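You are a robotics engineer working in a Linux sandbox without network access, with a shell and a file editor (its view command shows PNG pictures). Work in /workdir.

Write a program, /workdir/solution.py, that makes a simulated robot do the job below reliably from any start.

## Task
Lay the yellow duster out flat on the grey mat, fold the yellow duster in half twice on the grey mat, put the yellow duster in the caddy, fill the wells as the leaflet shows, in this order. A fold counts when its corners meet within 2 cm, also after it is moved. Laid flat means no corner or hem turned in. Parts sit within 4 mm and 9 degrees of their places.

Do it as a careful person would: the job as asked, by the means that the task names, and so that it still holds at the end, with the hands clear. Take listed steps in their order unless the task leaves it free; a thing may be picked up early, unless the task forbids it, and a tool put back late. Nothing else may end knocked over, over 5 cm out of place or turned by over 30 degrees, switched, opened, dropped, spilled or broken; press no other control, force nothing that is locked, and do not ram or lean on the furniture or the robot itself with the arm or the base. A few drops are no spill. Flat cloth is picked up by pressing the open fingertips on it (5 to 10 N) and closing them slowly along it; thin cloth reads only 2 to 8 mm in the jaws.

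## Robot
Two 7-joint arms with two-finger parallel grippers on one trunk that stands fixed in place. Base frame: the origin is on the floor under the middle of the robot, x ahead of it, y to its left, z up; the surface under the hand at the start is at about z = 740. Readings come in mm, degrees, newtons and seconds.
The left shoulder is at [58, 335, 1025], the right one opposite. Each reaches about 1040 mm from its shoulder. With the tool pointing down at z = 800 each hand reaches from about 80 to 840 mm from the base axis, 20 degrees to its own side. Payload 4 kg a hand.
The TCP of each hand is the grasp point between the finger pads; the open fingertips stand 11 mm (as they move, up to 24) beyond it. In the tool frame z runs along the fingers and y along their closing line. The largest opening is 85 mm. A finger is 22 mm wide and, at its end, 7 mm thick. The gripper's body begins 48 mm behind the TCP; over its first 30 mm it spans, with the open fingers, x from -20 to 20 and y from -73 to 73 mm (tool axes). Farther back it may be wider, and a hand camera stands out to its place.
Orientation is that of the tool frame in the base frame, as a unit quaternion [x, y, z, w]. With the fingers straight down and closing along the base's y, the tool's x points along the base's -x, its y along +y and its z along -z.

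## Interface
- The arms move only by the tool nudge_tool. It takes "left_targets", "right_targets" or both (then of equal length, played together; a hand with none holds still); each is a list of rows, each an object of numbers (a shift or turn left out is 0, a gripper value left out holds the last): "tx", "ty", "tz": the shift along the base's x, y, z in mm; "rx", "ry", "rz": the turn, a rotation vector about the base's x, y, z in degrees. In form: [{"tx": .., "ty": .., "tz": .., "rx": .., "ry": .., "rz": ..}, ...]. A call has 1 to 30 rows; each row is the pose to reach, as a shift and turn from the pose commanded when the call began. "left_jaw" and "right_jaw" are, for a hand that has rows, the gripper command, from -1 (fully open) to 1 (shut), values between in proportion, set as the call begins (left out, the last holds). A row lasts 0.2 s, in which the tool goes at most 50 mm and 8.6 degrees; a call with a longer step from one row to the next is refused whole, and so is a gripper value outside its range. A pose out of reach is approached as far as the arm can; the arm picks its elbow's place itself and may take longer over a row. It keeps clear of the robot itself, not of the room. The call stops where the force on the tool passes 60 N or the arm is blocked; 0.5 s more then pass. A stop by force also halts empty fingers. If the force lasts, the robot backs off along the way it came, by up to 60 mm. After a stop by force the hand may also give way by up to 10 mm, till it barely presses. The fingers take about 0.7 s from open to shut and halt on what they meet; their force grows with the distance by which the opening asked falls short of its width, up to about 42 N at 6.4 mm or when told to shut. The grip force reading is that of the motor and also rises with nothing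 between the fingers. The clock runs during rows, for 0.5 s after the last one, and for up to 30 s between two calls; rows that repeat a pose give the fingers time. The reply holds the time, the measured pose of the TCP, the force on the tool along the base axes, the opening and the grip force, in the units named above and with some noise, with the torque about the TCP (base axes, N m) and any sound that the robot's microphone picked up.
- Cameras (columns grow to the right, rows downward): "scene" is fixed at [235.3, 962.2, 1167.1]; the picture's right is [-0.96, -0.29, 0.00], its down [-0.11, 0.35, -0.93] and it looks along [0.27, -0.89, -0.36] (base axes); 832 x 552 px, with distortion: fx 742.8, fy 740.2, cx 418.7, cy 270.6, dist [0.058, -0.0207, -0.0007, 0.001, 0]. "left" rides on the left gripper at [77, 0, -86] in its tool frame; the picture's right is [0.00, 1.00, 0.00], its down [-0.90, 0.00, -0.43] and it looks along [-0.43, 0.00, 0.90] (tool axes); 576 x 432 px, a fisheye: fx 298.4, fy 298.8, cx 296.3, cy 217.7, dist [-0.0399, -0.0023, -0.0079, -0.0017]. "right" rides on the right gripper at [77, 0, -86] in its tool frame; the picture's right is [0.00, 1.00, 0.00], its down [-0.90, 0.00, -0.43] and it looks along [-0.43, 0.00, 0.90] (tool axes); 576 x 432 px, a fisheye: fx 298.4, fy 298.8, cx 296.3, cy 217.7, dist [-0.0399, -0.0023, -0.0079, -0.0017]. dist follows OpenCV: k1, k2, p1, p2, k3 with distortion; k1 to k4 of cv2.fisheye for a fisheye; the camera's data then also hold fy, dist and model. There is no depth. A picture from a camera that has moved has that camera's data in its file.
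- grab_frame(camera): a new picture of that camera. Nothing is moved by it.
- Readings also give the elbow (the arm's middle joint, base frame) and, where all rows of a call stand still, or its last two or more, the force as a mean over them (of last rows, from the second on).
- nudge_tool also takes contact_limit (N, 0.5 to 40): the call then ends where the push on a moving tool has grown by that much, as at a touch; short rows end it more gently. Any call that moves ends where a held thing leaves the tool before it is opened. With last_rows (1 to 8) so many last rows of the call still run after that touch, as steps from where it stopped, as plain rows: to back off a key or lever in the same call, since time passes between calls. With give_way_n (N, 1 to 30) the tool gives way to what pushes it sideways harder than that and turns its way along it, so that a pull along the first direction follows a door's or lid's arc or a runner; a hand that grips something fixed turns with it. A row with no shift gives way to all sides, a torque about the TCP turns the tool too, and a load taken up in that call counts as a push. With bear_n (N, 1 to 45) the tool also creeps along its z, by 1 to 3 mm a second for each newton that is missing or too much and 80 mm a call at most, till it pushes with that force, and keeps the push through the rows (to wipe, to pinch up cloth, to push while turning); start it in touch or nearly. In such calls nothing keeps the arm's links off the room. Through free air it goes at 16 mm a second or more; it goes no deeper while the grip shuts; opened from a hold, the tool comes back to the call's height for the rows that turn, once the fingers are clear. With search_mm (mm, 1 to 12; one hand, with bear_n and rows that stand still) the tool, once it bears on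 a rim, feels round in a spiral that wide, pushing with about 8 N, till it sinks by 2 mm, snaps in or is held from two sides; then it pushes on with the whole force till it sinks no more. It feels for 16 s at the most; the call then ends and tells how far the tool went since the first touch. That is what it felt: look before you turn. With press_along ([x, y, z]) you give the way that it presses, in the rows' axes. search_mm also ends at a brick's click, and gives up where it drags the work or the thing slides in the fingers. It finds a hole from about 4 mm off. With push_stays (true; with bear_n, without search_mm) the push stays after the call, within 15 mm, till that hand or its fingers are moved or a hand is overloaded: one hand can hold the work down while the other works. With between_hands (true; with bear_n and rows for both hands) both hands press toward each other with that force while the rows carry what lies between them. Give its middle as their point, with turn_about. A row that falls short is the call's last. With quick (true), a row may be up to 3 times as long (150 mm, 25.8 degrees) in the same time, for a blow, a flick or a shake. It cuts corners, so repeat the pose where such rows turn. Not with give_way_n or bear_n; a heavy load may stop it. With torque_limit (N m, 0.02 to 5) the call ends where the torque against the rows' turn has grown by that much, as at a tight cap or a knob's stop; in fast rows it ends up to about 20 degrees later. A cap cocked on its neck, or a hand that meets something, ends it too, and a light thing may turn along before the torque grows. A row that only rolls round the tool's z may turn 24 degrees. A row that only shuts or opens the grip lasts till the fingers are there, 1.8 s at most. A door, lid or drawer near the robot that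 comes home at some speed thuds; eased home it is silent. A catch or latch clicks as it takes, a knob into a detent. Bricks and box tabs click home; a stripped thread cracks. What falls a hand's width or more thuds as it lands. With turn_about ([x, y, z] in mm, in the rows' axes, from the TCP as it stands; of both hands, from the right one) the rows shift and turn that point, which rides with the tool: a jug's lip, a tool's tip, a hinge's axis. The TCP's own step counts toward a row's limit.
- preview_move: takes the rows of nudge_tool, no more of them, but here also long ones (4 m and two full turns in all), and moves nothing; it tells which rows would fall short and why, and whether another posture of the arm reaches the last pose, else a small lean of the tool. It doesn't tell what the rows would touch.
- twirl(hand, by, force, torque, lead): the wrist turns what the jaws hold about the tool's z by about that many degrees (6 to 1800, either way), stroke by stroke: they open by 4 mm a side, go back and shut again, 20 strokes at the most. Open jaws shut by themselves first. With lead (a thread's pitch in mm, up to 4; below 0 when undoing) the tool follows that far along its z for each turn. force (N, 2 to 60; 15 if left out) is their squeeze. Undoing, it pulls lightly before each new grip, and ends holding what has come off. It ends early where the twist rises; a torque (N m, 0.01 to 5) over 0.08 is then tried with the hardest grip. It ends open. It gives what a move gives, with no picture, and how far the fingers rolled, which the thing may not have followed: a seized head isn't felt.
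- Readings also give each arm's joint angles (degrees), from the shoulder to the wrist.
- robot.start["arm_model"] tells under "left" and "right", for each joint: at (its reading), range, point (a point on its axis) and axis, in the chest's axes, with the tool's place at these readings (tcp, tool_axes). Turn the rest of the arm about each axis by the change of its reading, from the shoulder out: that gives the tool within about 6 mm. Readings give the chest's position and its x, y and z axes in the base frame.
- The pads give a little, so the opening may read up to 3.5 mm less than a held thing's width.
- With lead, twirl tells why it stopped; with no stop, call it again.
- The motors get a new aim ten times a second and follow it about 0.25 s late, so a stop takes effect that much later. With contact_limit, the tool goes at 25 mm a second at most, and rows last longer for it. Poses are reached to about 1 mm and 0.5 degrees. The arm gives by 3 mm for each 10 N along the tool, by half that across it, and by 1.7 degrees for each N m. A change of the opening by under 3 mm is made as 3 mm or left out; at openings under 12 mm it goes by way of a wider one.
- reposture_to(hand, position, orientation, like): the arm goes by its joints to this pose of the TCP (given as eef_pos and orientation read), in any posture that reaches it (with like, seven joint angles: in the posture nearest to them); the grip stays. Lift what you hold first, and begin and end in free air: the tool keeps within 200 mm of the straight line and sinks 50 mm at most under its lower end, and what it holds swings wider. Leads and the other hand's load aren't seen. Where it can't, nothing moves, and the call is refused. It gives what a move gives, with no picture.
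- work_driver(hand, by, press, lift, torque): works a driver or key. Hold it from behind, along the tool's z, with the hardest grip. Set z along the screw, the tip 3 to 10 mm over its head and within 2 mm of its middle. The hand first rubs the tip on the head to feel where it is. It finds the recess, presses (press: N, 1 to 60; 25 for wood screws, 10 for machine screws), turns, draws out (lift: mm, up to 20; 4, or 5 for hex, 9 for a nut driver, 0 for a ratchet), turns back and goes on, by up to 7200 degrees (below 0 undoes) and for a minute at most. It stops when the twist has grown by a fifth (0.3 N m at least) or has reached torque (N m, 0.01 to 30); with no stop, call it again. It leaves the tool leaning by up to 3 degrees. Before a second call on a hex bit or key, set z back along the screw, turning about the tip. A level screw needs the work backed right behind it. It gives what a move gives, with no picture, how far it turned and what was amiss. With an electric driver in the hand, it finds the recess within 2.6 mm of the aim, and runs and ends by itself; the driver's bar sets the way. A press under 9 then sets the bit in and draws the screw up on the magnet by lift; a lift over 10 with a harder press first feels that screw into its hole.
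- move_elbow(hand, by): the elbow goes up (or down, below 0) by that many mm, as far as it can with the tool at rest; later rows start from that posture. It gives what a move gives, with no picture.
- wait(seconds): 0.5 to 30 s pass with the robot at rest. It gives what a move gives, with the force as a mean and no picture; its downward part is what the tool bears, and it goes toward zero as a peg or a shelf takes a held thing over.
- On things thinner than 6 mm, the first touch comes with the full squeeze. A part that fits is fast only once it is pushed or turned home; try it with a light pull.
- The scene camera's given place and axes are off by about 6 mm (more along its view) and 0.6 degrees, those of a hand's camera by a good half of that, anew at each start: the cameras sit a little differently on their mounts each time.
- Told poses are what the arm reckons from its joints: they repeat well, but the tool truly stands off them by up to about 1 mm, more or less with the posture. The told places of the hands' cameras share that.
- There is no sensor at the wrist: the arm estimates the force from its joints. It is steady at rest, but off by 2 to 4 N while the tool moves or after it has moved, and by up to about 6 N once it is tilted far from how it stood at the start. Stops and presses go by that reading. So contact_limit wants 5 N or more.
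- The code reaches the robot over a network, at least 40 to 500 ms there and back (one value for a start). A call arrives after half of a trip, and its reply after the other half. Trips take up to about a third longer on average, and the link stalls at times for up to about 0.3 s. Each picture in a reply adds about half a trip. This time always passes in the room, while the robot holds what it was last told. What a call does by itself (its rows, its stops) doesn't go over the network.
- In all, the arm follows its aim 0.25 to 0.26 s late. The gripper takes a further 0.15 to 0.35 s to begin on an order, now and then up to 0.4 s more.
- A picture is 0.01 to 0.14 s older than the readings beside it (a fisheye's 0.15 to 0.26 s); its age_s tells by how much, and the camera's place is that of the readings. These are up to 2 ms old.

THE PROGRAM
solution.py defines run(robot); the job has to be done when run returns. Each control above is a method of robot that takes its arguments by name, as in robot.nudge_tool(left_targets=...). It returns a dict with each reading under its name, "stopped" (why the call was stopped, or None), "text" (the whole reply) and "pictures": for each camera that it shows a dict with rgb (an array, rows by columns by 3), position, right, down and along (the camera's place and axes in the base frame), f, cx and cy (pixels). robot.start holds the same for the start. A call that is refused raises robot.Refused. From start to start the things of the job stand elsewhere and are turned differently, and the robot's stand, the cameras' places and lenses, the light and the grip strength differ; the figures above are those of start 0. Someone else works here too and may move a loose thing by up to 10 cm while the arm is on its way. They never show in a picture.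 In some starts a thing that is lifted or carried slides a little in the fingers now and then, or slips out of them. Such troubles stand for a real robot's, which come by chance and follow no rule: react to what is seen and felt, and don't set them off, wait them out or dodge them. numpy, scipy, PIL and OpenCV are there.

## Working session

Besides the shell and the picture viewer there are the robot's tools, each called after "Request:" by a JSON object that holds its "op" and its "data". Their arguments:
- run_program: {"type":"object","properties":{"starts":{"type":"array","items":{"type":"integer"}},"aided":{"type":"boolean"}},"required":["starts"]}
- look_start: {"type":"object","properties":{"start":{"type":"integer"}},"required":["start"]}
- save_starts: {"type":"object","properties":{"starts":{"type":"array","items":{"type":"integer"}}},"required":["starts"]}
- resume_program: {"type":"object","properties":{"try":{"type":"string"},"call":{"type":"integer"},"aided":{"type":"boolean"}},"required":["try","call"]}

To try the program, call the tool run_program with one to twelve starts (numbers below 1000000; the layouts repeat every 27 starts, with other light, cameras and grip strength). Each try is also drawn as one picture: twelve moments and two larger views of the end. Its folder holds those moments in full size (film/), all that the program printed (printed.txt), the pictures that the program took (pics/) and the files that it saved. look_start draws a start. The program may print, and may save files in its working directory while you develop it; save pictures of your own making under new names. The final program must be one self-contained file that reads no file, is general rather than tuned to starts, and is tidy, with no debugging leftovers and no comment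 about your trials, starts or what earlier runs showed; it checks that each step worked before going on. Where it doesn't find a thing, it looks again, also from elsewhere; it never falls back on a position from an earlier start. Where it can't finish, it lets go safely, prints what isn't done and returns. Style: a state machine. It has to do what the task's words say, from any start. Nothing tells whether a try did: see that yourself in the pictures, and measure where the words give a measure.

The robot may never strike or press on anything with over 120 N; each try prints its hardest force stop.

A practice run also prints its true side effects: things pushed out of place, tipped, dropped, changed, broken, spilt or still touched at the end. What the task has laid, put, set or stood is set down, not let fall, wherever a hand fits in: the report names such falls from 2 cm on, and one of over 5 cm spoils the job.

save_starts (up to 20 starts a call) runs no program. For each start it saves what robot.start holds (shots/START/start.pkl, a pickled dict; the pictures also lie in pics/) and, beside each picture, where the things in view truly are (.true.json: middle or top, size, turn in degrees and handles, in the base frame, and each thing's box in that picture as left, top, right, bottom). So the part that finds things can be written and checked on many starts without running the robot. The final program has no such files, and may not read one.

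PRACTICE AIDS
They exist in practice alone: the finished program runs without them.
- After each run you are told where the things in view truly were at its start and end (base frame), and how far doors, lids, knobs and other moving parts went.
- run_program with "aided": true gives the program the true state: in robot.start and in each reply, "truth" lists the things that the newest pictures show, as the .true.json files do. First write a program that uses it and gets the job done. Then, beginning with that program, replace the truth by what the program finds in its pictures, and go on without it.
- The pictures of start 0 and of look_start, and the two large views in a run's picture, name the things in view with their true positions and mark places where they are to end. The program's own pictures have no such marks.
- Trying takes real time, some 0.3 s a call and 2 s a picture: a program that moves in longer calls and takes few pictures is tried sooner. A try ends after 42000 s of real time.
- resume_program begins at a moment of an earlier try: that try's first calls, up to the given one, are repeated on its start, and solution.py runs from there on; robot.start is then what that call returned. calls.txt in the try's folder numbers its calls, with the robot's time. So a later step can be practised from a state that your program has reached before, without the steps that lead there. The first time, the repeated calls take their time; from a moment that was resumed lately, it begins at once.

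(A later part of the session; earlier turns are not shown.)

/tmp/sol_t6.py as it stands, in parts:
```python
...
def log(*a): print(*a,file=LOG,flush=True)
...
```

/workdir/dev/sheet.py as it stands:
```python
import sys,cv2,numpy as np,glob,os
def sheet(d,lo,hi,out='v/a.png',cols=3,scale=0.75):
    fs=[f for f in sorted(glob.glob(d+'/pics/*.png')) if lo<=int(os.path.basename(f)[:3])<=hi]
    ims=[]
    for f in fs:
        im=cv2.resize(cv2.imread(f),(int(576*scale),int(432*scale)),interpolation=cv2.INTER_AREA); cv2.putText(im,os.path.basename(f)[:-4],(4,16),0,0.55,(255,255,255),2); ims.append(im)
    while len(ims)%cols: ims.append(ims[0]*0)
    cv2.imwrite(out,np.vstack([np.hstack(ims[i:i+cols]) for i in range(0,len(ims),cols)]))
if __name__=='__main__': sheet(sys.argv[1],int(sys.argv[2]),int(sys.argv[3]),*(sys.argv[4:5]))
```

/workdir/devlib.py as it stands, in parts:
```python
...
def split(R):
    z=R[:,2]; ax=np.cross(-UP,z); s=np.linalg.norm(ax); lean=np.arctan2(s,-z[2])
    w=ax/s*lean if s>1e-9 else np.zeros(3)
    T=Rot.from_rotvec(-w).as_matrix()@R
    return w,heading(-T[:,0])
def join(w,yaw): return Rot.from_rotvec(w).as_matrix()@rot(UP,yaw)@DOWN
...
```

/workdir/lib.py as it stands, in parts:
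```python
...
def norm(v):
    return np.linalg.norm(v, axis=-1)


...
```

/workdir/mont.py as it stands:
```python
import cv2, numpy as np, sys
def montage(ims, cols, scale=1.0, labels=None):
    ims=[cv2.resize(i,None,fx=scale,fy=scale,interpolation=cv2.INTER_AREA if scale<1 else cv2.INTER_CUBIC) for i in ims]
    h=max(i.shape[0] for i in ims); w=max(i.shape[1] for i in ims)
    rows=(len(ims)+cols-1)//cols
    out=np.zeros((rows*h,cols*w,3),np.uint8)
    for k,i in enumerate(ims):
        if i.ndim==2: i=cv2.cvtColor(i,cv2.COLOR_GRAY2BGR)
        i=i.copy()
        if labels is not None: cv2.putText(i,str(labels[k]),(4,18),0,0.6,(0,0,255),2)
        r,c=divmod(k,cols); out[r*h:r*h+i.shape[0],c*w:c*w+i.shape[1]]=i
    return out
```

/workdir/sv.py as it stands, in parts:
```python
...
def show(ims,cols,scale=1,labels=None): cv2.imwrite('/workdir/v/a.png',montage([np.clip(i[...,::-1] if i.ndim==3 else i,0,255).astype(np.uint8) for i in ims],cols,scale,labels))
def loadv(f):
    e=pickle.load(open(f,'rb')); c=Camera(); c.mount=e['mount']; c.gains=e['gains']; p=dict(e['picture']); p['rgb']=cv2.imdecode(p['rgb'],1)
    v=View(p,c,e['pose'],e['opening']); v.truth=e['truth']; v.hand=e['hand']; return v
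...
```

View /workdir/v/a.png

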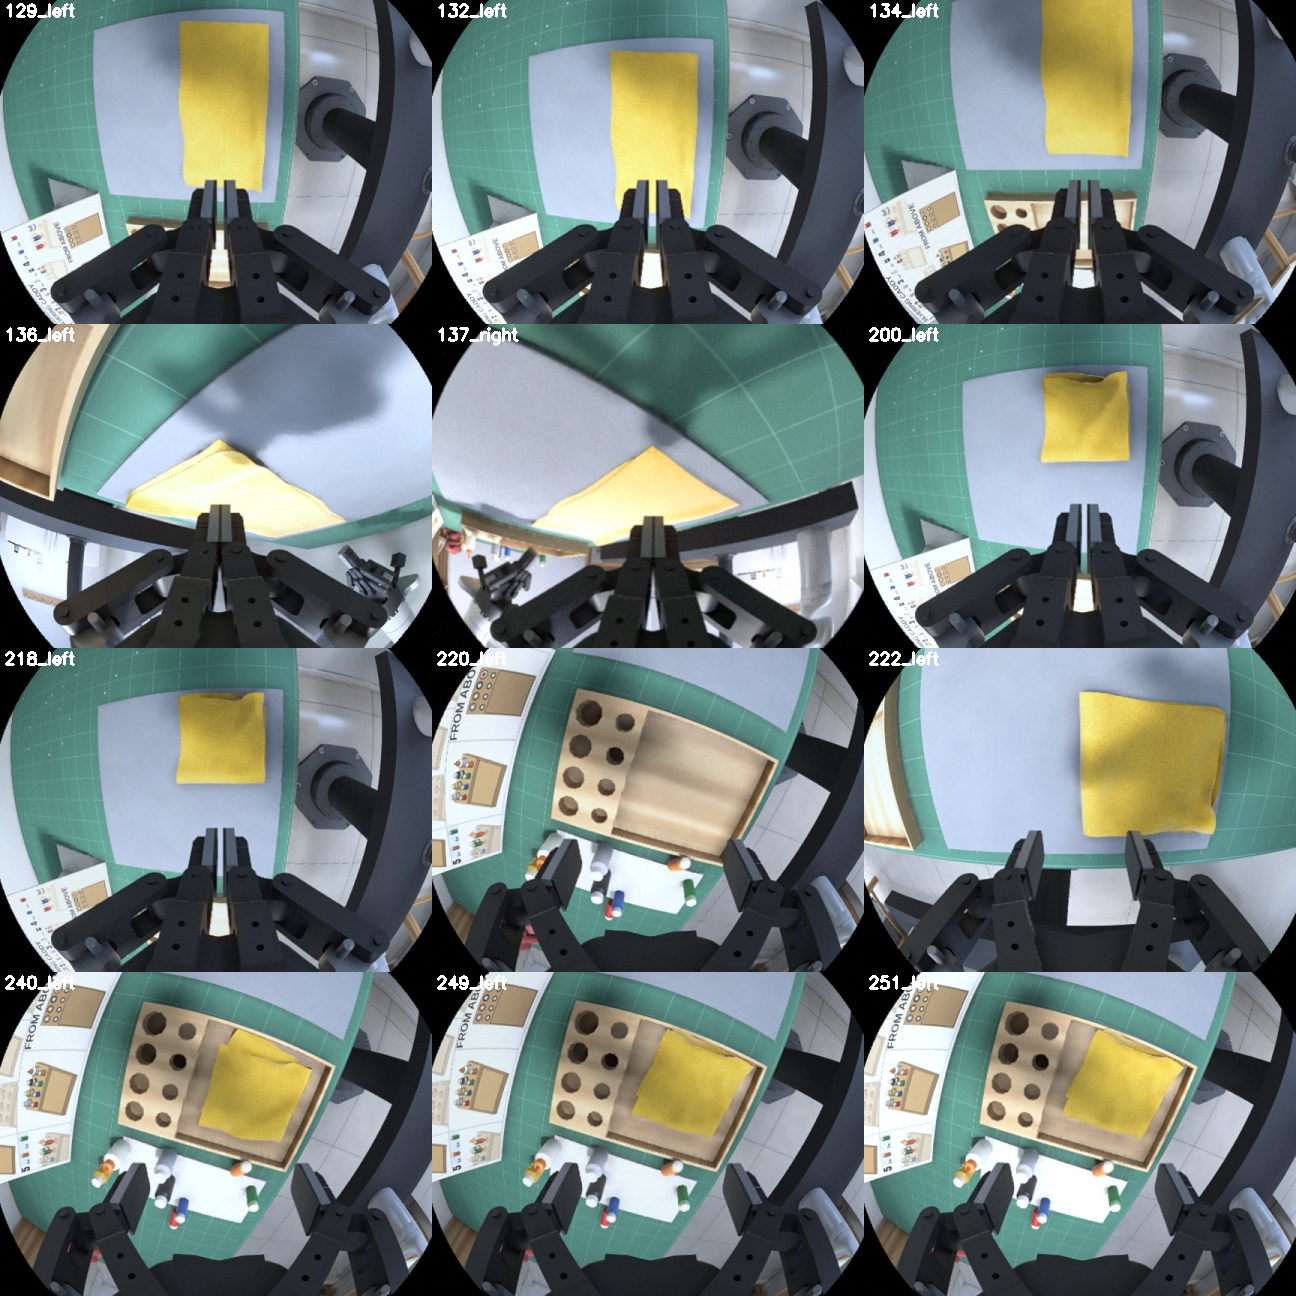

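```bash
cd /workdir; python dev/sheet.py runs/124_start703 160 303 v/a.png; python dev/sheet.py runs/124_start703 56 128 v/b.png
```

```text
(no output)
```

View /workdir/v/a.png

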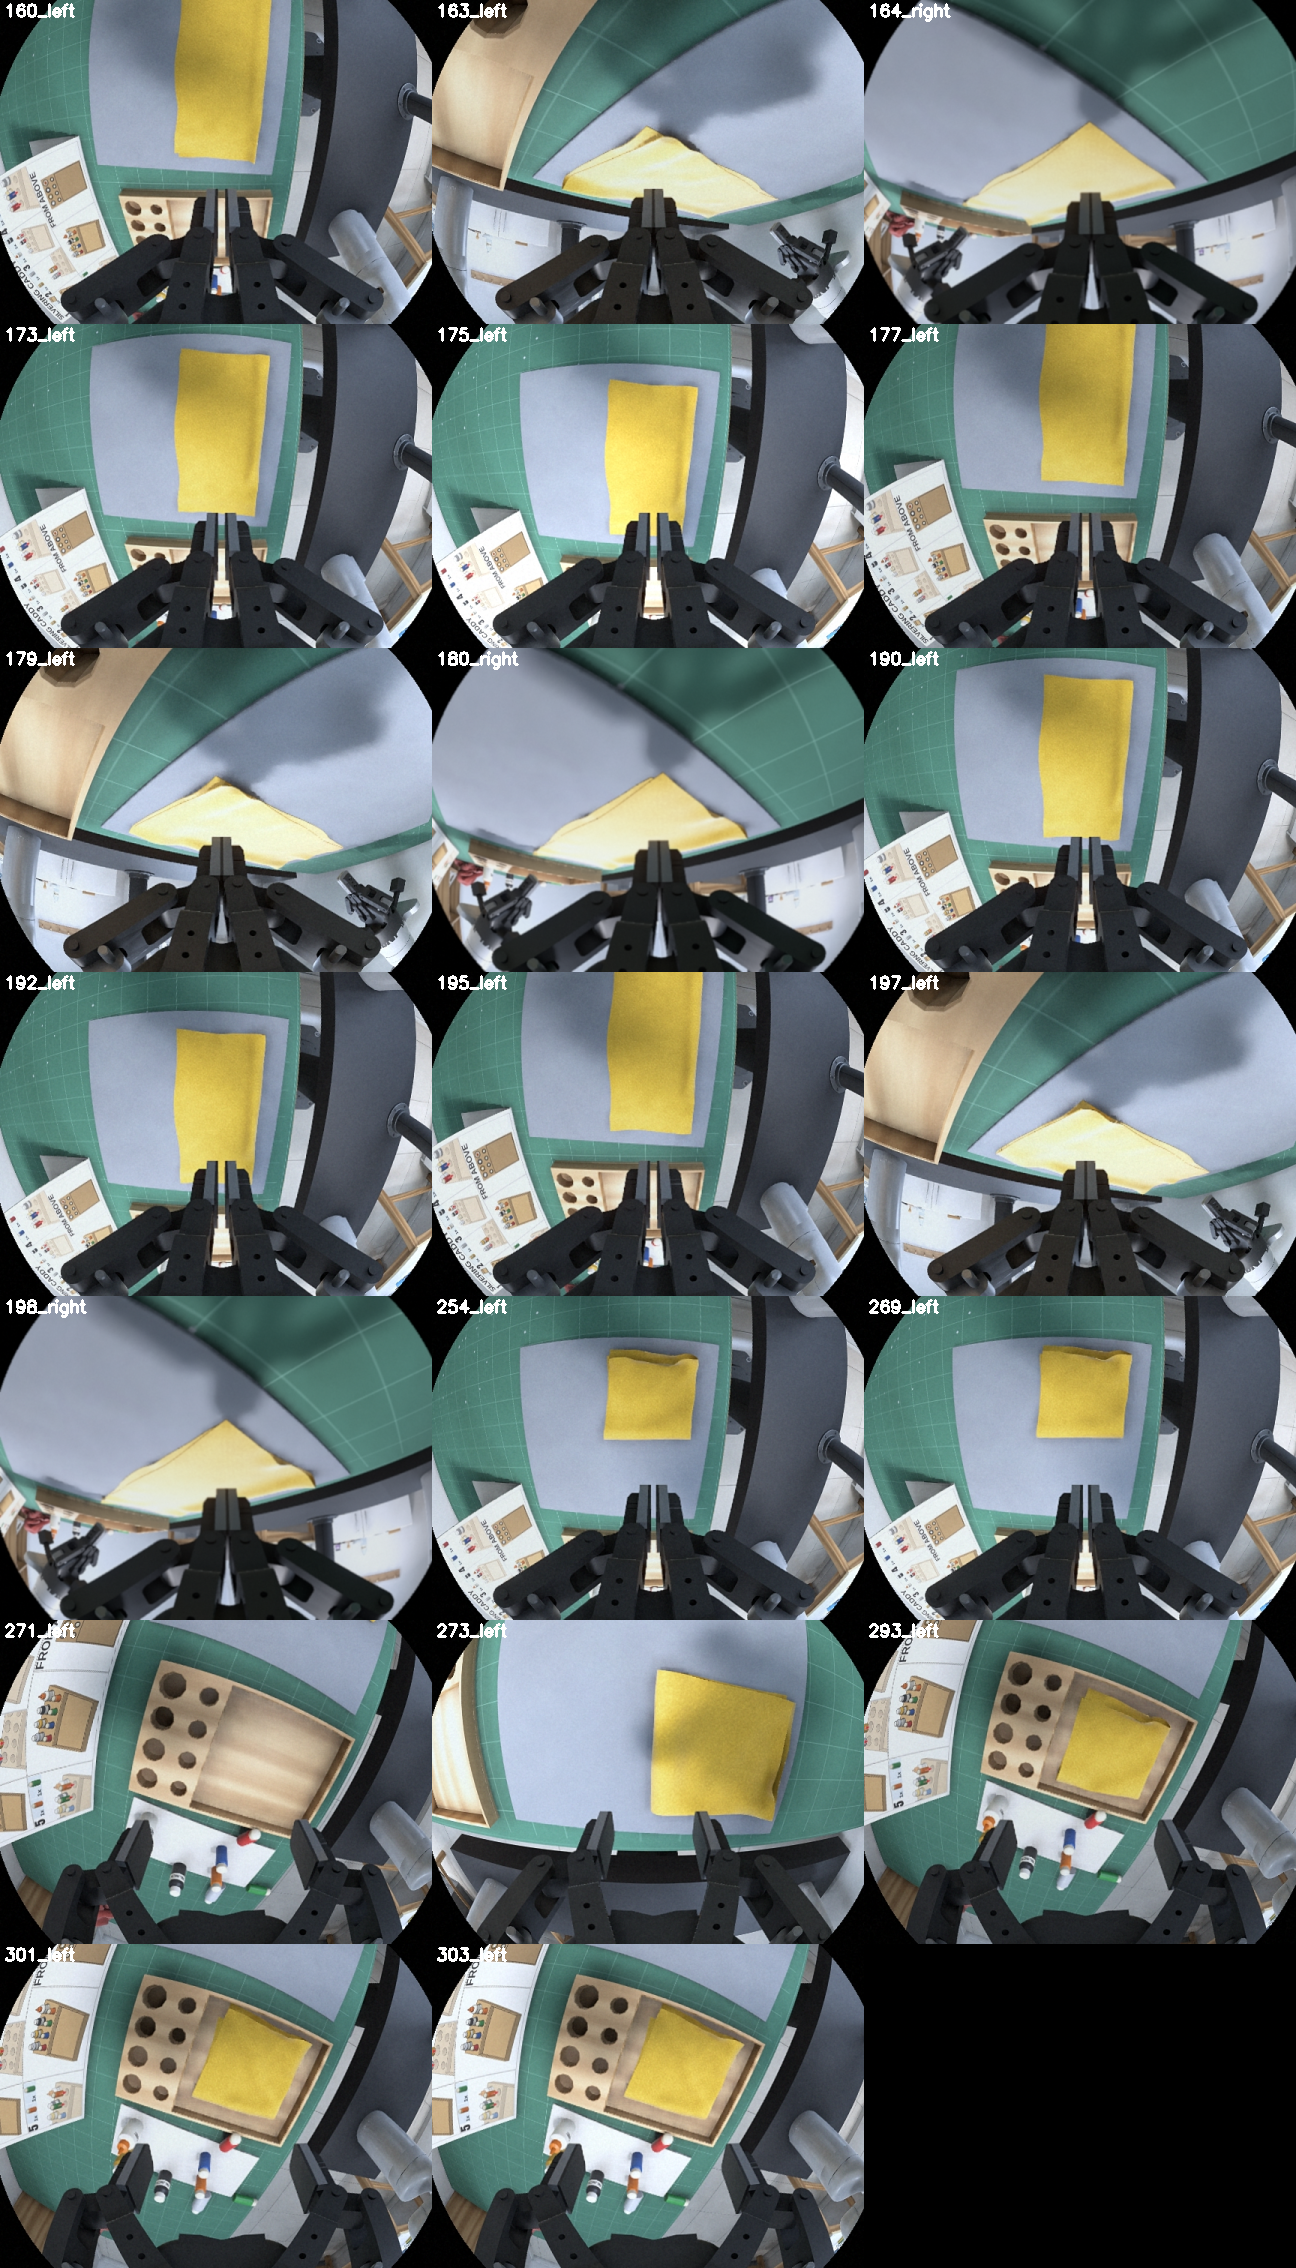

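View /workdir/v/b.png

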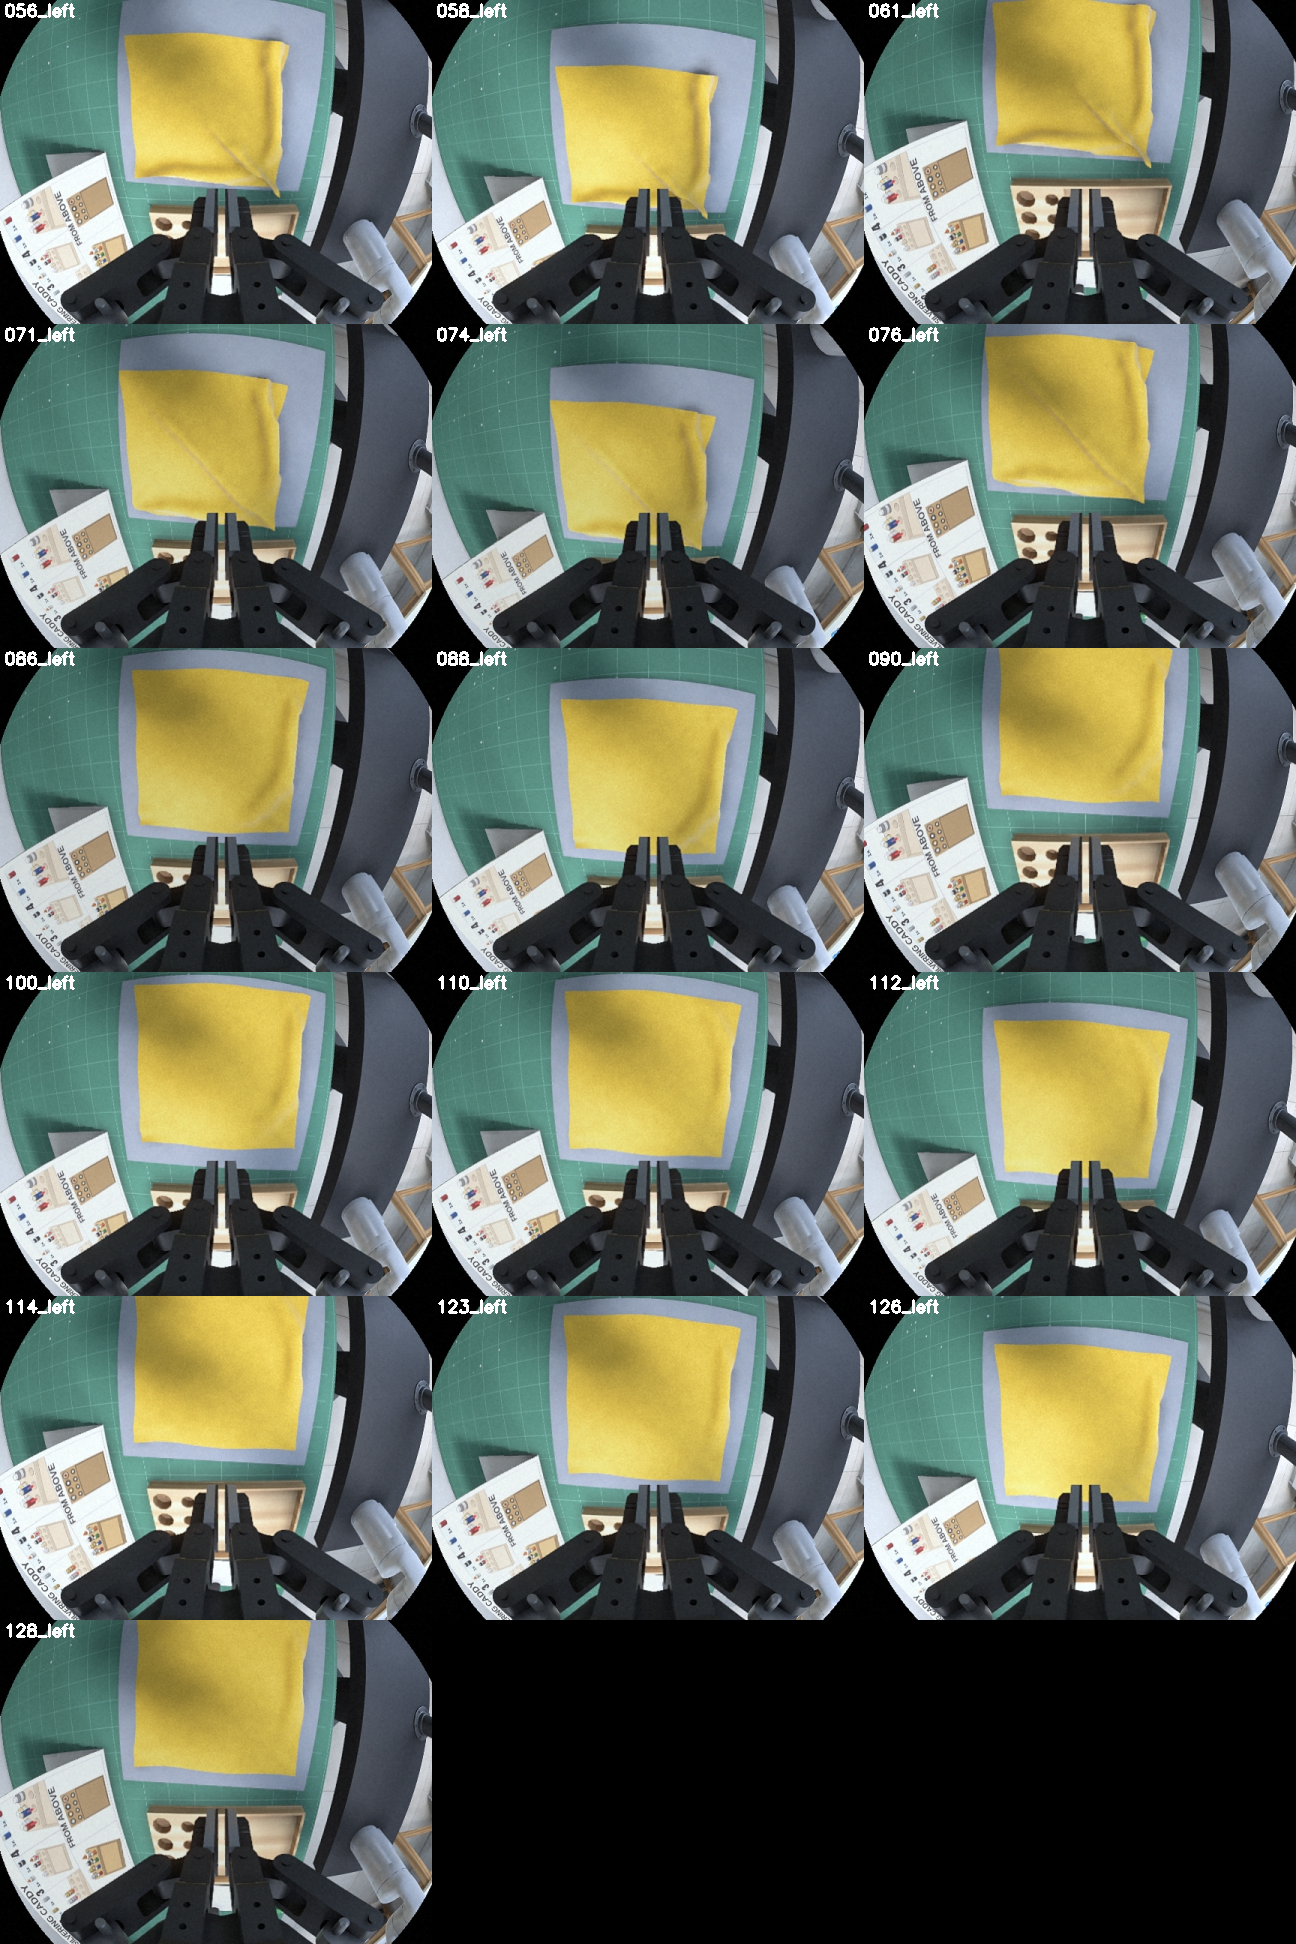

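```bash
cd /workdir; cat f3.sh; ls runs | cut -d_ -f1 | sort -n | uniq -c | tail -32 | awk '{printf "%s:%s ",$2,$1}'; echo; for d in runs/124_*; do python - "$d" <<'E'
import sys,glob,os
d=sys.argv[1]
calls=[l.split() for l in open(d+'/calls.txt')]
g=[i for i,c in enumerate(calls) if c[3]=='grab_frame']
print(d,[b-a for a,b in zip(g,g[1:]) if b-a>12][:6])
E
done
```

```text
#!/bin/bash
# f3.sh RUN : one line a start: corners c0 c1 c2 relative to c3 at the strip, the packet, after the pat, before the stow and at the end
python - "$@" <<'P'
import glob,re,sys,numpy as np
def arr(l):
    m=re.search(r'(\[\[.*\]\]) top',l); return np.array(eval(m[1]),float) if m else None
def fmt(a): return ' '.join('%3d,%3d'%tuple(r[:2]) for r in a)
def gap(c): return np.linalg.norm(c[:,None]-c,axis=2).max()
def one(c): return fmt((c-c[3])[:3])+' z%2d =%2d'%(c[2,2]-c[3,2],gap(c))
for d in sorted(sum([glob.glob(f'runs/{r}_*') for r in sys.argv[1:]],[])):
    L=open(d+'/log.txt').read(); var=re.search('## var (.*)',L); var=var[1] if var else ''
    bad=re.findall('!! (.*)',L); out=[d[-3:],var]
    def at(s): return L[L.rindex('## '+s):].split('\n')
    def look(s): return arr(next((l for l in at(s) if ' look ' in l),at(s)[0]))
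    try:
        if '## fold_twice' in L: b=arr(at('fold_twice')[0]); out+=['|',fmt([b[0]-b[3],b[1]-b[2]]),'w'+' '.join(re.findall('#> grip (.*)',L[:L.find('## find_bottles')]))]
        if '## smooth_packet' in L: out+=['|',one(arr(next(l for l in L[L.index('## smooth_packet'):].split('\n') if ' look ' in l)))]
        if '## patted' in L: out+=['|',one(look('patted'))]
        if '## stow' in L: out+=['|',one(arr(at('stow')[0]))]
        if '## check_stowed' in L: out+=['|',one(look('check_stowed'))]
    except Exception as e: out+=[repr(e)]
    print(*out,*bad)
P
093:1 094:1 095:1 096:1 097:12 098:1 099:1 100:1 101:1 102:12 103:12 104:1 105:1 106:1 107:12 108:1 109:1 110:1 111:1 112:1 113:1 114:12 115:12 116:12 117:1 118:12 119:1 120:1 121:12 122:1 123:1 124:12 
runs/124_start703 [14, 24, 51, 14, 18, 13]
runs/124_start705 [15, 25, 25, 14, 16, 14]
runs/124_start707 [17, 27, 51, 14, 18, 13]
runs/124_start709 [14, 28, 25, 15, 16, 13]
runs/124_start711 [15, 27, 25, 15, 18, 13]
runs/124_start713 [15, 28, 25, 15, 18, 14]
runs/124_start715 [17, 25, 25, 13, 18, 13]
runs/124_start717 [15, 25, 37, 15, 18, 13]
runs/124_start719 [14, 25, 25, 13, 16]
runs/124_start721 [17, 25, 25, 14, 18, 14]
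runs/124_start723 [18, 29, 56, 16, 16, 14]
runs/124_start725 [16, 24, 25, 14, 18, 13]
```

```bash
cd /workdir; cat > dev/_pk.py <<'E'
import glob,re,ast,itertools,numpy as np,sys
def corners(l):
    m=re.search(r'\[\[.*?\]\]',l); return np.array(ast.literal_eval(m.group(0))) if m else None
def gap(c): return max(np.linalg.norm(a-b) for a,b in itertools.combinations(c,2))
def parse(d):
    out=dict(d=d,grips=[],slid=[],st={}); state=None
    for l in open(d+'/log.txt'):
        if l.startswith('##'):
            state=l.split()[1]; c=corners(l)
            if c is not None: out['st'].setdefault(state,[]).append(c)
        elif l.startswith('#> grip') and state=='fold_twice': out['grips'].append(float(l.split()[2]))
        elif l.startswith('#> grip') and state=='stow': out['scoop']=float(l.split()[2])
        elif l.startswith('#> slid'): out['slid'].append(int(l.split()[2]))
        elif l.startswith('#> packet'): out.setdefault('packet',[]).append(l[10:].strip())
    return out
def runs(lo,hi=999):
    return [parse(d) for d in sorted(glob.glob('runs/*_start*'),key=lambda d:int(d[5:].split('_')[0])) if lo<=int(d[5:].split('_')[0])<=hi and glob.glob(d+'/log.txt')]
def rel(c): return ' '.join('%d,%d'%tuple((c[k]-c[3])[:2]) for k in (0,1,2))
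E
python - <<'E'
exec(open('dev/_pk.py').read())
for r in runs(103):
    s=r['st']
    if 'check_stowed' not in s or 'smooth_packet' not in s: continue
    bad=gap(s['check_stowed'][0])>20 or len(r['grips'])>1 or len(r['slid'])>1
    if bad: print(r['d'][5:],r['grips'],r.get('scoop'),r['slid'],'| fold',rel(s['smooth_packet'][0]),'| pat',rel(s['stow'][0]),'| in',' > '.join('%s (%d)'%(rel(c),gap(c)) for c in s['check_stowed']))
R=[r for r in runs(103) if 'check_stowed' in r['st'] and 'smooth_packet' in r['st']]
print(len(R))
for st in ('smooth_packet','stow','check_stowed'):
    a=np.array([(r['st'][st][0]-r['st'][st][0][3])[:3].ravel() for r in R]); print(st,np.median(a,0),np.round(1.48*np.median(np.abs(a-np.median(a,0)),0),1), np.percentile([gap(r['st'][st][0]) for r in R],[10,50,75,90,95]).round())
E
```

```text
103_start403 [3.5] 2.4 [] | fold 5,-10 -1,-12 -2,-4 | pat 5,-10 -1,-14 -1,-11 | in 6,-3 -1,3 8,25 (29)
103_start400 [6.4] 2.4 [] | fold 7,-5 -8,-13 -2,-2 | pat 7,-5 -7,-15 -3,-8 | in 10,-3 0,2 12,23 (27)
103_start408 [2.1, 2.4] 2.8 [] | fold -10,-8 -4,-10 -4,-8 | pat -10,-7 -5,-13 -2,-14 | in -8,-7 -5,-2 2,0 (12)
103_start404 [3.6] 9.5 [] | fold 8,1 3,-9 4,-1 | pat 8,-4 2,-17 5,-10 | in -4,-20 -15,-19 21,31 (62)
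103_start406 [2.5] 9.2 [] | fold 4,-9 0,-9 -5,-6 | pat 4,-9 0,-11 -5,-13 | in 2,-14 -2,-11 16,23 (40)
103_start407 [4.1] 9.2 [] | fold 3,-11 1,-12 2,-2 | pat 3,-11 2,-13 2,-9 | in -2,-16 -5,-13 28,36 (60)
103_start410 [3.3] 5.9 [] | fold 8,4 -2,-11 2,2 | pat 8,4 -1,-12 3,-5 | in 8,6 2,-4 13,15 (21) > 8,6 2,-4 13,15 (21) > 8,6 2,-4 13,15 (21) > 8,6 2,-4 13,15 (21) > 8,6 2,-4 13,15 (21) > 8,6 2,-4 13,15 (21) > 8,6 2,-4 13,15 (21) > 8,6 2,-4 13,15 (21) > 8,6 2,-4 13,15 (21) > 8,6 2,-4 13,15 (21) > 8,6 2,-4 13,15 (21) > 8,6 2,-4 13,15 (21) > 8,6 2,-4 13,15 (21) > 8,6 2,-4 13,15 (21) > 8,6 2,-4 13,15 (21)
103_start409 [4.9] 2.4 [] | fold 3,-7 2,-10 1,2 | pat 3,-10 2,-14 2,-7 | in 3,-2 -1,3 6,28 (31)
106_start401 [3.7] None [] | fold 11,-2 -1,-12 -2,-8 | pat 11,-2 -2,-15 -3,-13 | in 8,-13 -4,-14 5,8 (25) > 7,-17 -10,-31 -5,-24 (32) > 7,-18 -11,-35 -8,-29 (36)
107_start433 [2.0] 9.2 [41, 15] | fold 0,-10 -29,77 0,26 | pat 0,-10 -32,76 2,19 | in -2,-9 -32,84 2,33 (97) > -4,-15 -37,61 -11,-8 (82)
107_start413 [2.7] 1.9 [-17] | fold 2,-11 -52,41 -51,97 | pat 3,-12 -55,33 -50,98 | in 4,-11 -56,25 22,-9 (85)
107_start417 [2.0] 2.0 [48, 22] | fold 9,-5 -47,-23 -15,-7 | pat 8,-5 -36,-34 -17,-15 | in 14,-3 -10,-29 7,-2 (35) > 6,-15 -15,-32 -9,-32 (36)
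107_start428 [1.5] 1.9 [] | fold 12,-1 -16,15 5,146 | pat 12,-2 -17,16 6,142 | in 12,-4 -7,25 56,95 (115) > 12,-4 -7,25 56,95 (115) > 12,-4 -7,25 56,95 (115) > 12,-4 -7,25 56,95 (115) > 12,-4 -7,25 56,95 (115)
107_start412 [2.3] 10.9 [17, 3] | fold 7,-3 -77,56 -90,118 | pat 5,-12 -77,53 -90,115 | in 5,-16 -42,49 -8,5 (80) > 6,-16 -49,37 -7,-12 (76)
114_start433 [4.0] 2.5 [18, 14] | fold -1,-15 2,-5 2,5 | pat -2,-16 1,-6 1,0 | in 1,-13 4,-4 5,6 (22) > 0,-16 2,-14 -2,-10 (16)
114_start415 [2.7, 3.1] 2.0 [4] | fold 3,-9 -7,-9 -3,10 | pat 3,-9 -7,-11 -2,2 | in 4,-8 -3,-5 2,5 (17)
114_start418 [3.6] 2.0 [29, 28] | fold 13,12 -8,-19 0,5 | pat 13,13 -9,-21 0,-2 | in 16,14 0,-19 5,4 (36) > 15,13 -3,-26 -2,-18 (42)
114_start423 [4.4] 2.0 [8] | fold 12,-2 -17,-18 -7,5 | pat 12,-2 -17,-19 -6,-4 | in 13,-1 -8,-8 -1,5 (22)
114_start401 [2.2, 3.0] 1.9 [30, 34] | fold 18,8 -6,-19 -3,2 | pat 18,8 -6,-21 -2,-5 | in 21,11 -3,-17 3,2 (36) > 21,10 -11,-33 -8,-25 (53)
115_start446 [2.9, 10.4] 2.1 [14] | fold -1,-20 -7,-11 -31,-15 | pat -1,-21 -7,-12 -30,-22 | in -1,-15 -6,-4 -23,-7 (25)
115_start449 [3.2] 2.6 [17, 10] | fold -2,-22 -5,-20 -4,-7 | pat -2,-22 -5,-21 -4,-16 | in 2,-16 0,-8 0,-1 (18) > 1,-17 -4,-19 -7,-17 (19)
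115_start418 [2.4, 2.8, 2.8] 2.4 [-2] | fold 3,-6 -4,-13 -6,3 | pat 3,-6 -3,-14 -5,-5 | in 7,-5 -1,-5 -4,2 (16)
116_start489 [2.7, 4.1] 2.0 [12] | fold 2,-19 -1,-12 -5,-3 | pat 2,-20 -1,-14 -5,-11 | in 5,-13 1,-6 -1,0 (16)
121_start706 [2.4, 2.4, 2.4] 3.1 [22, 25] | fold -11,-15 -64,-7 -13,-6 | pat -11,-17 -64,-7 -13,-12 | in -10,-13 -59,11 -4,5 (60) > -21,-30 -67,0 -13,-16 (67)
68
smooth_packet [  3. -10.   0.  -1. -10.   3.   0.   0.  15.] [4.4 5.9 0.  4.4 4.4 3.  3.7 5.9 3. ] [16. 20. 24. 37. 82.]
stow [  3. -11.   0.  -1. -13.   1.   0.  -8.   9.] [4.4 7.4 0.  4.4 4.4 1.5 3.  5.9 1.5] [13. 16. 20. 38. 82.]
check_stowed [ 5.  -7.   0.5  0.5 -2.   2.   2.   3.  11. ] [3.  4.4 0.7 5.2 4.4 1.5 4.4 3.  1.5] [13. 17. 22. 46. 74.]
```

```bash
cd /workdir; python - <<'E'
exec(open('dev/_pk.py').read())
for r in runs(114):
    s=r['st']
    if 'check_stowed' not in s or 'smooth_packet' not in s: print(r['d'][5:],list(s)[-2:]); continue
    b=s['fold_twice'][-1]
    print(r['d'][5:].replace('start',''),'strip %d,%d %d,%d'%(*(b[0]-b[3])[:2],*(b[1]-b[2])[:2]),r['grips'],'| fold',rel(s['smooth_packet'][0]),'(%d) | pat'%gap(s['smooth_packet'][0]),rel(s['stow'][0]),'(%d)'%gap(s['stow'][0]),r.get('scoop'),r['slid'],'| in',' > '.join('%s (%d)'%(rel(c),gap(c)) for c in s['check_stowed'][:2]))
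E
```

```text
114_433 strip -4,-11 1,-7 [4.0] | fold -1,-15 2,-5 2,5 (24) | pat -2,-16 1,-6 1,0 (19) 2.5 [18, 14] | in 1,-13 4,-4 5,6 (22) > 0,-16 2,-14 -2,-10 (16)
114_415 strip -6,-13 -1,-9 [2.7, 3.1] | fold 3,-9 -7,-9 -3,10 (25) | pat 3,-9 -7,-11 -2,2 (15) 2.0 [4] | in 4,-8 -3,-5 2,5 (17)
114_418 strip -4,-3 -5,-4 [3.6] | fold 13,12 -8,-19 0,5 (37) | pat 13,13 -9,-21 0,-2 (40) 2.0 [29, 28] | in 16,14 0,-19 5,4 (36) > 15,13 -3,-26 -2,-18 (42)
114_411 strip -2,-9 -2,-7 [3.4] | fold 8,1 -5,-8 -2,3 (18) | pat 9,1 -4,-10 -1,-4 (17) 2.7 [0] | in 8,-3 -3,-3 0,2 (13)
114_414 strip -4,-13 -1,-8 [3.3] | fold 14,1 -5,-9 -4,0 (22) | pat 12,-1 -7,-11 -4,-5 (21) 2.1 [0] | in 12,-1 -3,-2 -1,5 (16)
114_416 strip -2,-12 1,-4 [3.1] | fold 5,-9 2,-12 3,0 (16) | pat 5,-10 1,-14 2,-5 (14) 2.4 [1] | in 5,-7 3,-4 4,4 (13)
114_423 strip -4,-13 -1,-9 [4.4] | fold 12,-2 -17,-18 -7,5 (33) | pat 12,-2 -17,-19 -6,-4 (33) 2.0 [8] | in 13,-1 -8,-8 -1,5 (22)
114_408 strip -7,-14 1,-6 [3.5] | fold 5,-6 2,-3 2,7 (19) | pat 6,-6 2,-4 0,1 (13) 2.1 [0] | in 8,-4 3,0 1,5 (15)
114_412 strip -5,-12 2,-8 [3.6] | fold 3,-6 2,-1 -2,6 (18) | pat 3,-6 2,-2 -1,0 (10) 2.3 [3] | in 4,-5 4,1 1,5 (15)
114_435 strip -5,-19 -2,-5 [4.0] | fold -1,-12 3,-3 4,4 (23) | pat -1,-12 2,-5 3,-3 (14) 2.1 [4] | in 5,-5 8,4 9,7 (16)
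114_401 strip -4,-13 0,-6 [2.2, 3.0] | fold 18,8 -6,-19 -3,2 (36) | pat 18,8 -6,-21 -2,-5 (37) 1.9 [30, 34] | in 21,11 -3,-17 3,2 (36) > 21,10 -11,-33 -8,-25 (53)
114_413 strip -6,-14 4,-7 [4.1] | fold 9,-3 2,-8 0,4 (22) | pat 8,-3 1,-10 -1,-3 (14) 1.9 [-1] | in 10,-4 3,-2 3,4 (15)
115_446 strip -1,-20 23,-18 [2.9, 10.4] | fold -1,-20 -7,-11 -31,-15 (37) | pat -1,-21 -7,-12 -30,-22 (37) 2.1 [14] | in -1,-15 -6,-4 -23,-7 (25)
115_449 strip -3,-19 1,-4 [3.2] | fold -2,-22 -5,-20 -4,-7 (24) | pat -2,-22 -5,-21 -4,-16 (22) 2.6 [17, 10] | in 2,-16 0,-8 0,-1 (18) > 1,-17 -4,-19 -7,-17 (19)
115_418 strip 1,-4 -1,-1 [2.4, 2.8, 2.8] | fold 3,-6 -4,-13 -6,3 (21) | pat 3,-6 -3,-14 -5,-5 (15) 2.4 [-2] | in 7,-5 -1,-5 -4,2 (16)
115_453 strip 6,-4 -1,-5 [3.2] | fold 7,-7 3,-4 3,1 (18) | pat 7,-8 4,-6 2,-6 (11) 2.3 [2] | in 8,-6 4,4 2,3 (15)
115_443 strip 6,-11 1,-6 [4.3] | fold 8,-15 3,-14 2,-6 (19) | pat 8,-15 2,-15 2,-14 (17) 2.7 [4] | in 7,-7 0,0 -1,3 (17)
115_454 strip 1,-16 3,-6 [3.2] | fold 2,-17 2,-15 0,-12 (17) | pat 1,-18 1,-16 -3,-17 (19) 2.8 [6] | in 5,-8 4,0 0,1 (16)
115_432 strip -4,-13 2,-3 [3.6] | fold -3,-15 0,-12 -2,-4 (21) | pat -3,-15 1,-14 -3,-12 (15) 2.9 [10] | in 1,-10 3,-2 -2,1 (17)
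115_401 strip 3,-15 2,-4 [3.3] | fold 3,-16 5,-13 2,-6 (18) | pat 3,-16 5,-14 1,-13 (16) 3.7 [7] | in 4,-11 4,-2 -1,0 (15)
115_438 strip 1,-10 0,-6 [3.2] | fold 1,-13 2,-10 1,-3 (18) | pat 1,-13 3,-11 1,-9 (14) 2.4 [10] | in 2,-11 2,-2 0,0 (17)
115_458 strip 2,-10 1,-5 [3.3] | fold 2,-11 0,-7 1,1 (22) | pat 2,-12 3,-9 2,-7 (13) 3.6 [4] | in 4,-6 4,3 2,5 (16)
115_423 strip 1,-10 2,-4 [3.6] | fold 2,-13 -3,-7 -5,0 (24) | pat 2,-13 -3,-9 -5,-8 (13) 2.7 [5] | in 6,-8 1,1 -1,3 (18)
115_414 strip 3,-5 -2,-6 [3.9] | fold 4,-10 -3,-10 0,4 (25) | pat 4,-12 -3,-13 -1,-7 (13) 2.4 [6] | in 5,-8 -2,-3 0,3 (16)
116_535 strip 1,-12 -2,-5 [3.5] | fold 2,-15 2,-12 4,-2 (21) | pat 2,-15 2,-14 3,-10 (15) 2.3 [4] | in 4,-9 3,-2 5,1 (14)
116_562 strip 2,-11 3,-3 [3.2] | fold 2,-13 -1,-15 -1,-8 (17) | pat 2,-13 -1,-16 -2,-13 (16) 2.4 [9] | in 4,-9 0,-3 -1,0 (15)
116_516 strip 5,-4 -1,-4 [8.5] | fold 6,-7 9,4 5,7 (17) | pat 6,-7 9,2 4,1 (10) 2.5 [-2] | in 8,-3 6,7 2,6 (12)
116_543 strip -2,-10 1,-5 [3.4] | fold 2,-13 2,-11 3,0 (19) | pat 2,-14 2,-12 2,-6 (14) 1.9 [8] | in 5,-8 5,-2 4,5 (17)
116_508 strip 3,-8 0,-5 [3.7] | fold 5,-12 -2,-12 1,-1 (16) | pat 6,-13 -2,-15 0,-6 (15) 1.9 [10] | in 7,-12 0,-7 2,1 (17)
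116_513 strip 0,-10 4,-4 [3.6] | fold 1,-12 -10,-10 -6,0 (22) | pat 1,-13 -10,-15 -7,-9 (18) 2.4 [7] | in 3,-9 -6,-4 -4,2 (17)
116_557 strip -3,-10 1,-5 [3.6] | fold -1,-14 5,-5 5,3 (21) | pat -1,-14 6,-6 4,-2 (15) 2.0 [6] | in 3,-9 8,1 7,5 (17)
116_540 strip -3,-12 1,-5 [3.2] | fold -1,-15 -1,-17 -3,-9 (18) | pat -1,-16 -1,-18 -4,-16 (19) 2.3 [6] | in 2,-8 3,-2 0,0 (14)
116_503 strip 3,-11 1,-5 [3.2] | fold 4,-13 7,-12 4,-5 (17) | pat 4,-17 7,-17 2,-14 (18) 2.5 [10] | in 5,-12 5,-5 0,-1 (17)
116_530 strip 0,-11 1,-5 [4.4] | fold 2,-12 0,-10 3,-3 (15) | pat 1,-13 1,-11 3,-8 (13) 2.5 [4] | in 4,-6 5,-1 6,2 (12)
116_486 strip 4,-10 0,-2 [3.6] | fold 5,-13 2,-14 -1,-1 (26) | pat 4,-16 1,-21 0,-12 (21) 2.4 [9] | in 6,-9 1,-5 1,3 (17)
116_489 strip 2,-16 2,-7 [2.7, 4.1] | fold 2,-19 -1,-12 -5,-3 (26) | pat 2,-20 -1,-14 -5,-11 (20) 2.0 [12] | in 5,-13 1,-6 -1,0 (16)
117_start411 ['find_bottles']
118_start498 ['fold_once', 'end']
118_start590 ['fold_once', 'end']
118_start552 ['fold_once', 'end']
118_start579 ['fold_once', 'end']
118_start528 ['fold_once', 'end']
118_start525 ['fold_once', 'end']
118_start633 ['fold_once', 'end']
118_start660 ['fold_once', 'end']
118_start606 ['stretch', 'end']
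118_start536 ['fold_once', 'end']
118_start687 ['fold_once', 'end']
118_start515 ['fold_once', 'end']
119_start606 ['stretch', 'end']
120_start606 ['stretch', 'end']
121_714 strip 0,-10 -2,-2 [3.6] | fold 1,-10 2,-4 2,3 (19) | pat 1,-12 2,-8 1,-4 (12) 2.5 [0] | in 4,-5 3,3 3,7 (15)
121_706 strip -12,-16 -58,-10 [2.4, 2.4, 2.4] | fold -11,-15 -64,-7 -13,-6 (64) | pat -11,-17 -64,-7 -13,-12 (64) 3.1 [22, 25] | in -10,-13 -59,11 -4,5 (60) > -21,-30 -67,0 -13,-16 (67)
121_start724 ['finish', 'end']
121_710 strip 0,-14 -1,-6 [6.1] | fold 1,-14 -4,-12 -6,-2 (21) | pat 1,-14 -4,-16 -5,-11 (16) 2.5 [2] | in 6,-7 1,-2 0,1 (14)
121_702 strip -6,-11 0,-4 [3.5] | fold -3,-13 2,-8 1,1 (23) | pat -4,-16 2,-13 1,-9 (16) 2.5 [12] | in 1,-11 2,-3 1,0 (15)
121_start704 ['finish', 'end']
121_716 strip -5,-12 2,-4 [3.2] | fold -4,-15 3,-10 2,0 (24) | pat -4,-16 4,-11 2,-7 (16) 2.7 [9] | in -1,-11 3,-2 0,3 (18)
121_718 strip 0,-11 -2,-3 [3.3] | fold 2,-11 0,-18 5,-6 (20) | pat 2,-11 1,-20 4,-13 (20) 2.4 [1] | in 5,-6 3,-3 5,3 (12)
121_720 strip -4,-12 0,-3 [4.8] | fold -2,-14 4,-1 3,5 (24) | pat -2,-14 4,-2 3,-1 (17) 2.3 [11] | in 3,-10 7,5 5,7 (19)
121_722 strip -4,-13 3,-3 [4.0] | fold -3,-16 2,-9 0,0 (23) | pat -3,-16 2,-12 -1,-7 (16) 2.6 [7] | in 1,-10 4,-1 1,4 (17)
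121_708 strip 5,-1 -2,-2 [3.6] | fold 5,-1 -5,-9 -1,2 (16) | pat 5,-1 -5,-10 0,-5 (13) 2.8 [-2] | in 6,-3 -3,0 3,3 (12)
121_712 strip -1,-14 0,-6 [8.7] | fold 0,-16 -3,-3 -5,2 (22) | pat 0,-16 -3,-4 -7,-4 (16) 2.0 [10] | in 0,-12 0,0 -2,2 (16)
122_start724 ['end']
123_start724 ['patted', 'end']
```

```bash
cd /workdir; cat dev/x9.py; echo ----; cat dev/resume.py; echo ----; cat dev/t6.py; echo ----; cat sv.py
```

```text
_sw=ClothHands.sweep_edge
def sweep_edge(self,hand,edge,tool,outward):
    _sw(self,hand,edge,tool,outward); self.look(LEFT); log('#> pin',self.force(RIGHT).round())
ClothHands.sweep_edge=sweep_edge
MOST_SETBACKS=2
_rec=Job.recovery
Job.recovery=lambda self: None if self.folds==2 else _rec(self)
Job.find_bottles=lambda self: None
Job.finish=lambda self: None
----
# resume harness: FROM = run number; then(job) gives the first state
def run(robot):
    global JOB
    n=int(os.getcwd().split('start')[-1]); s=pickle.load(open(f'/workdir/runs/{FROM}_start{n}/state.pkl','rb'))
    spy=Spy(robot); first=pickle.load(open('/workdir/shots/0/start.pkl','rb'))
    spy.start={'arm_model':first['arm_model'],'chest position':first['chest position'],**robot.start,'pictures':first['pictures']}
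    JOB=job=Job(spy); job.mat=Frame(*s['mat'])
    for h,(mount,gains) in s['cameras'].items(): job.rig.cameras[h].mount,job.rig.cameras[h].gains=mount,gains
    if 'left_eef_pos' not in robot.start: job.rig.call('wait',seconds=0.5)
    job.survey=lambda: then(job)
    job.run(); log('## end',job.rig.robot.n,rel())
----
FROM='121'
MOST_SETBACKS=0
def then(job):
    rig,mat=job.rig,job.mat
    n=int(os.getcwd().split('start')[-1]); d=f'/workdir/runs/{FROM}_start{n}'
    import re
    seg=[s for s in open(d+'/log.txt').read().split('\n## ') if s.startswith('check_strip')]
    seg=[s for s in seg if '#> strip' in s][-1]
    views=[]
    for k in [int(x) for x in re.findall(r'(\d+) look left',seg)][:-1]:
        e=pickle.load(open(f'{d}/view{k:03d}l.pkl','rb')); p=dict(e['picture']); p['rgb']=cv2.imdecode(p['rgb'],1); views.append(View(p,rig.cameras[LEFT],e['pose'],e['opening']))
    job.duster=Patch(views,mat,(-300,300),(-300,300)); job.folds=1; job.flat=True
    fly,pin,sweep=rig.fly,rig.pin,rig.sweep_edge
    def first_fly(*a,**k): rig.fly=fly
    def first_sweep(*a,**k): rig.sweep_edge=later
    def later(*a,**k):
        rig.look(LEFT); sweep(*a,**k); rig.look(LEFT)
    rig.fly=first_fly; rig.pin=lambda *a: None; rig.sweep_edge=first_sweep
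    return job.fold_twice
Job.finish=lambda self: None
Job.stow=lambda self: (self.see_packet(), None)[1]
----
import glob,pickle,cv2,numpy as np
from lib import *
from mont import montage
np.set_printoptions(precision=2,suppress=True,linewidth=170)
def surveys(): return sorted(glob.glob('/workdir/runs/*/survey.pkl'),key=lambda f:int(f.split('start')[1].split('/')[0])%27)
def load(f):
    d=pickle.load(open(f,'rb')); mounts={h:Camera() for h in HANDS}; views=[]
    for e in d['log']:
        p=dict(e['picture']); p['rgb']=cv2.imdecode(p['rgb'],1)
        v=View(p,mounts[e['hand']],e['pose'],e['opening']); v.tag=e['tag']; v.hand=e['hand']; views.append(v)
    for h in HANDS: mounts[h].balance([v for v in views if v.hand==h])
    return int(f.split('start')[1].split('/')[0]),views,d['truth'],mounts
def tframe(T,name='grey mat',z=744):
    t=T[name]; return Frame([*t['centre'][:2],z],wrap(t['yaw']+90))
def show(ims,cols,scale=1,labels=None): cv2.imwrite('/workdir/v/a.png',montage([np.clip(i[...,::-1] if i.ndim==3 else i,0,255).astype(np.uint8) for i in ims],cols,scale,labels))
def loadv(f):
    e=pickle.load(open(f,'rb')); c=Camera(); c.mount=e['mount']; c.gains=e['gains']; p=dict(e['picture']); p['rgb']=cv2.imdecode(p['rgb'],1)
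    v=View(p,c,e['pose'],e['opening']); v.truth=e['truth']; v.hand=e['hand']; return v
def loadmat(d):
    s=pickle.load(open(d+'/state.pkl','rb')); return Frame(*s['mat'])
```

```bash
cd /workdir; cat > dev/_sw.py <<'E'
from sv import *
import re
def sweeps(pats):
    out=[]
    for d in sum([sorted(glob.glob('runs/'+p)) for p in pats],[]):
        L=open(d+'/log.txt').read().split('\n'); state=None
        for i,l in enumerate(L):
            if l.startswith('##'): state=l.split()[1]
            if l.startswith('#> grip') and (state in('fold_twice',None) or d[5:8] in ('122','123')):
                k=[x for x in L[max(i-2,0):i] if ' look left' in x]
                if k: out.append((d,int(k[-1].split()[0]),float(l.split()[2])))
    return out
E
python - <<'E'
exec(open('dev/_sw.py').read())
S=sweeps(['107_*','11[0-6]_*','122_*','123_*'])
print(len(S)); print([(d[5:8],d[-3:],w) for d,n,w in S])
pick=[s for s in S if (s[2]<3.05 or s[2]>5.5) and s[0][5:8]>='114']+[s for s in S if s[0][5:8]=='116'][:5]
ims=[];lab=[]
for d,n,w in pick[:20]:
    v=loadv(f'{d}/view{n:03d}l.pkl'); ims.append(v.raw[40:340,130:490]); lab.append(f'{d[5:8]}_{d[-3:]} {w}')
show(ims,4,0.9,lab)
E
```

```text
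44
[('114', '401', 2.2), ('114', '401', 3.0), ('114', '408', 3.5), ('114', '411', 3.4), ('114', '412', 3.6), ('114', '413', 4.1), ('114', '414', 3.3), ('114', '415', 2.7), ('114', '415', 3.1), ('114', '416', 3.1), ('114', '418', 3.6), ('114', '423', 4.4), ('114', '433', 4.0), ('114', '435', 4.0), ('115', '401', 3.3), ('115', '414', 3.9), ('115', '418', 2.4), ('115', '418', 2.8), ('115', '418', 2.8), ('115', '423', 3.6), ('115', '432', 3.6), ('115', '438', 3.2), ('115', '443', 4.3), ('115', '446', 2.9), ('115', '446', 10.4), ('115', '449', 3.2), ('115', '453', 3.2), ('115', '454', 3.2), ('115', '458', 3.3), ('116', '486', 3.6), ('116', '489', 2.7), ('116', '489', 4.1), ('116', '503', 3.2), ('116', '508', 3.7), ('116', '513', 3.6), ('116', '516', 8.5), ('116', '530', 4.4), ('116', '535', 3.5), ('116', '540', 3.2), ('116', '543', 3.4), ('116', '557', 3.6), ('116', '562', 3.2), ('123', '724', 10.8), ('123', '724', 2.4)]
```

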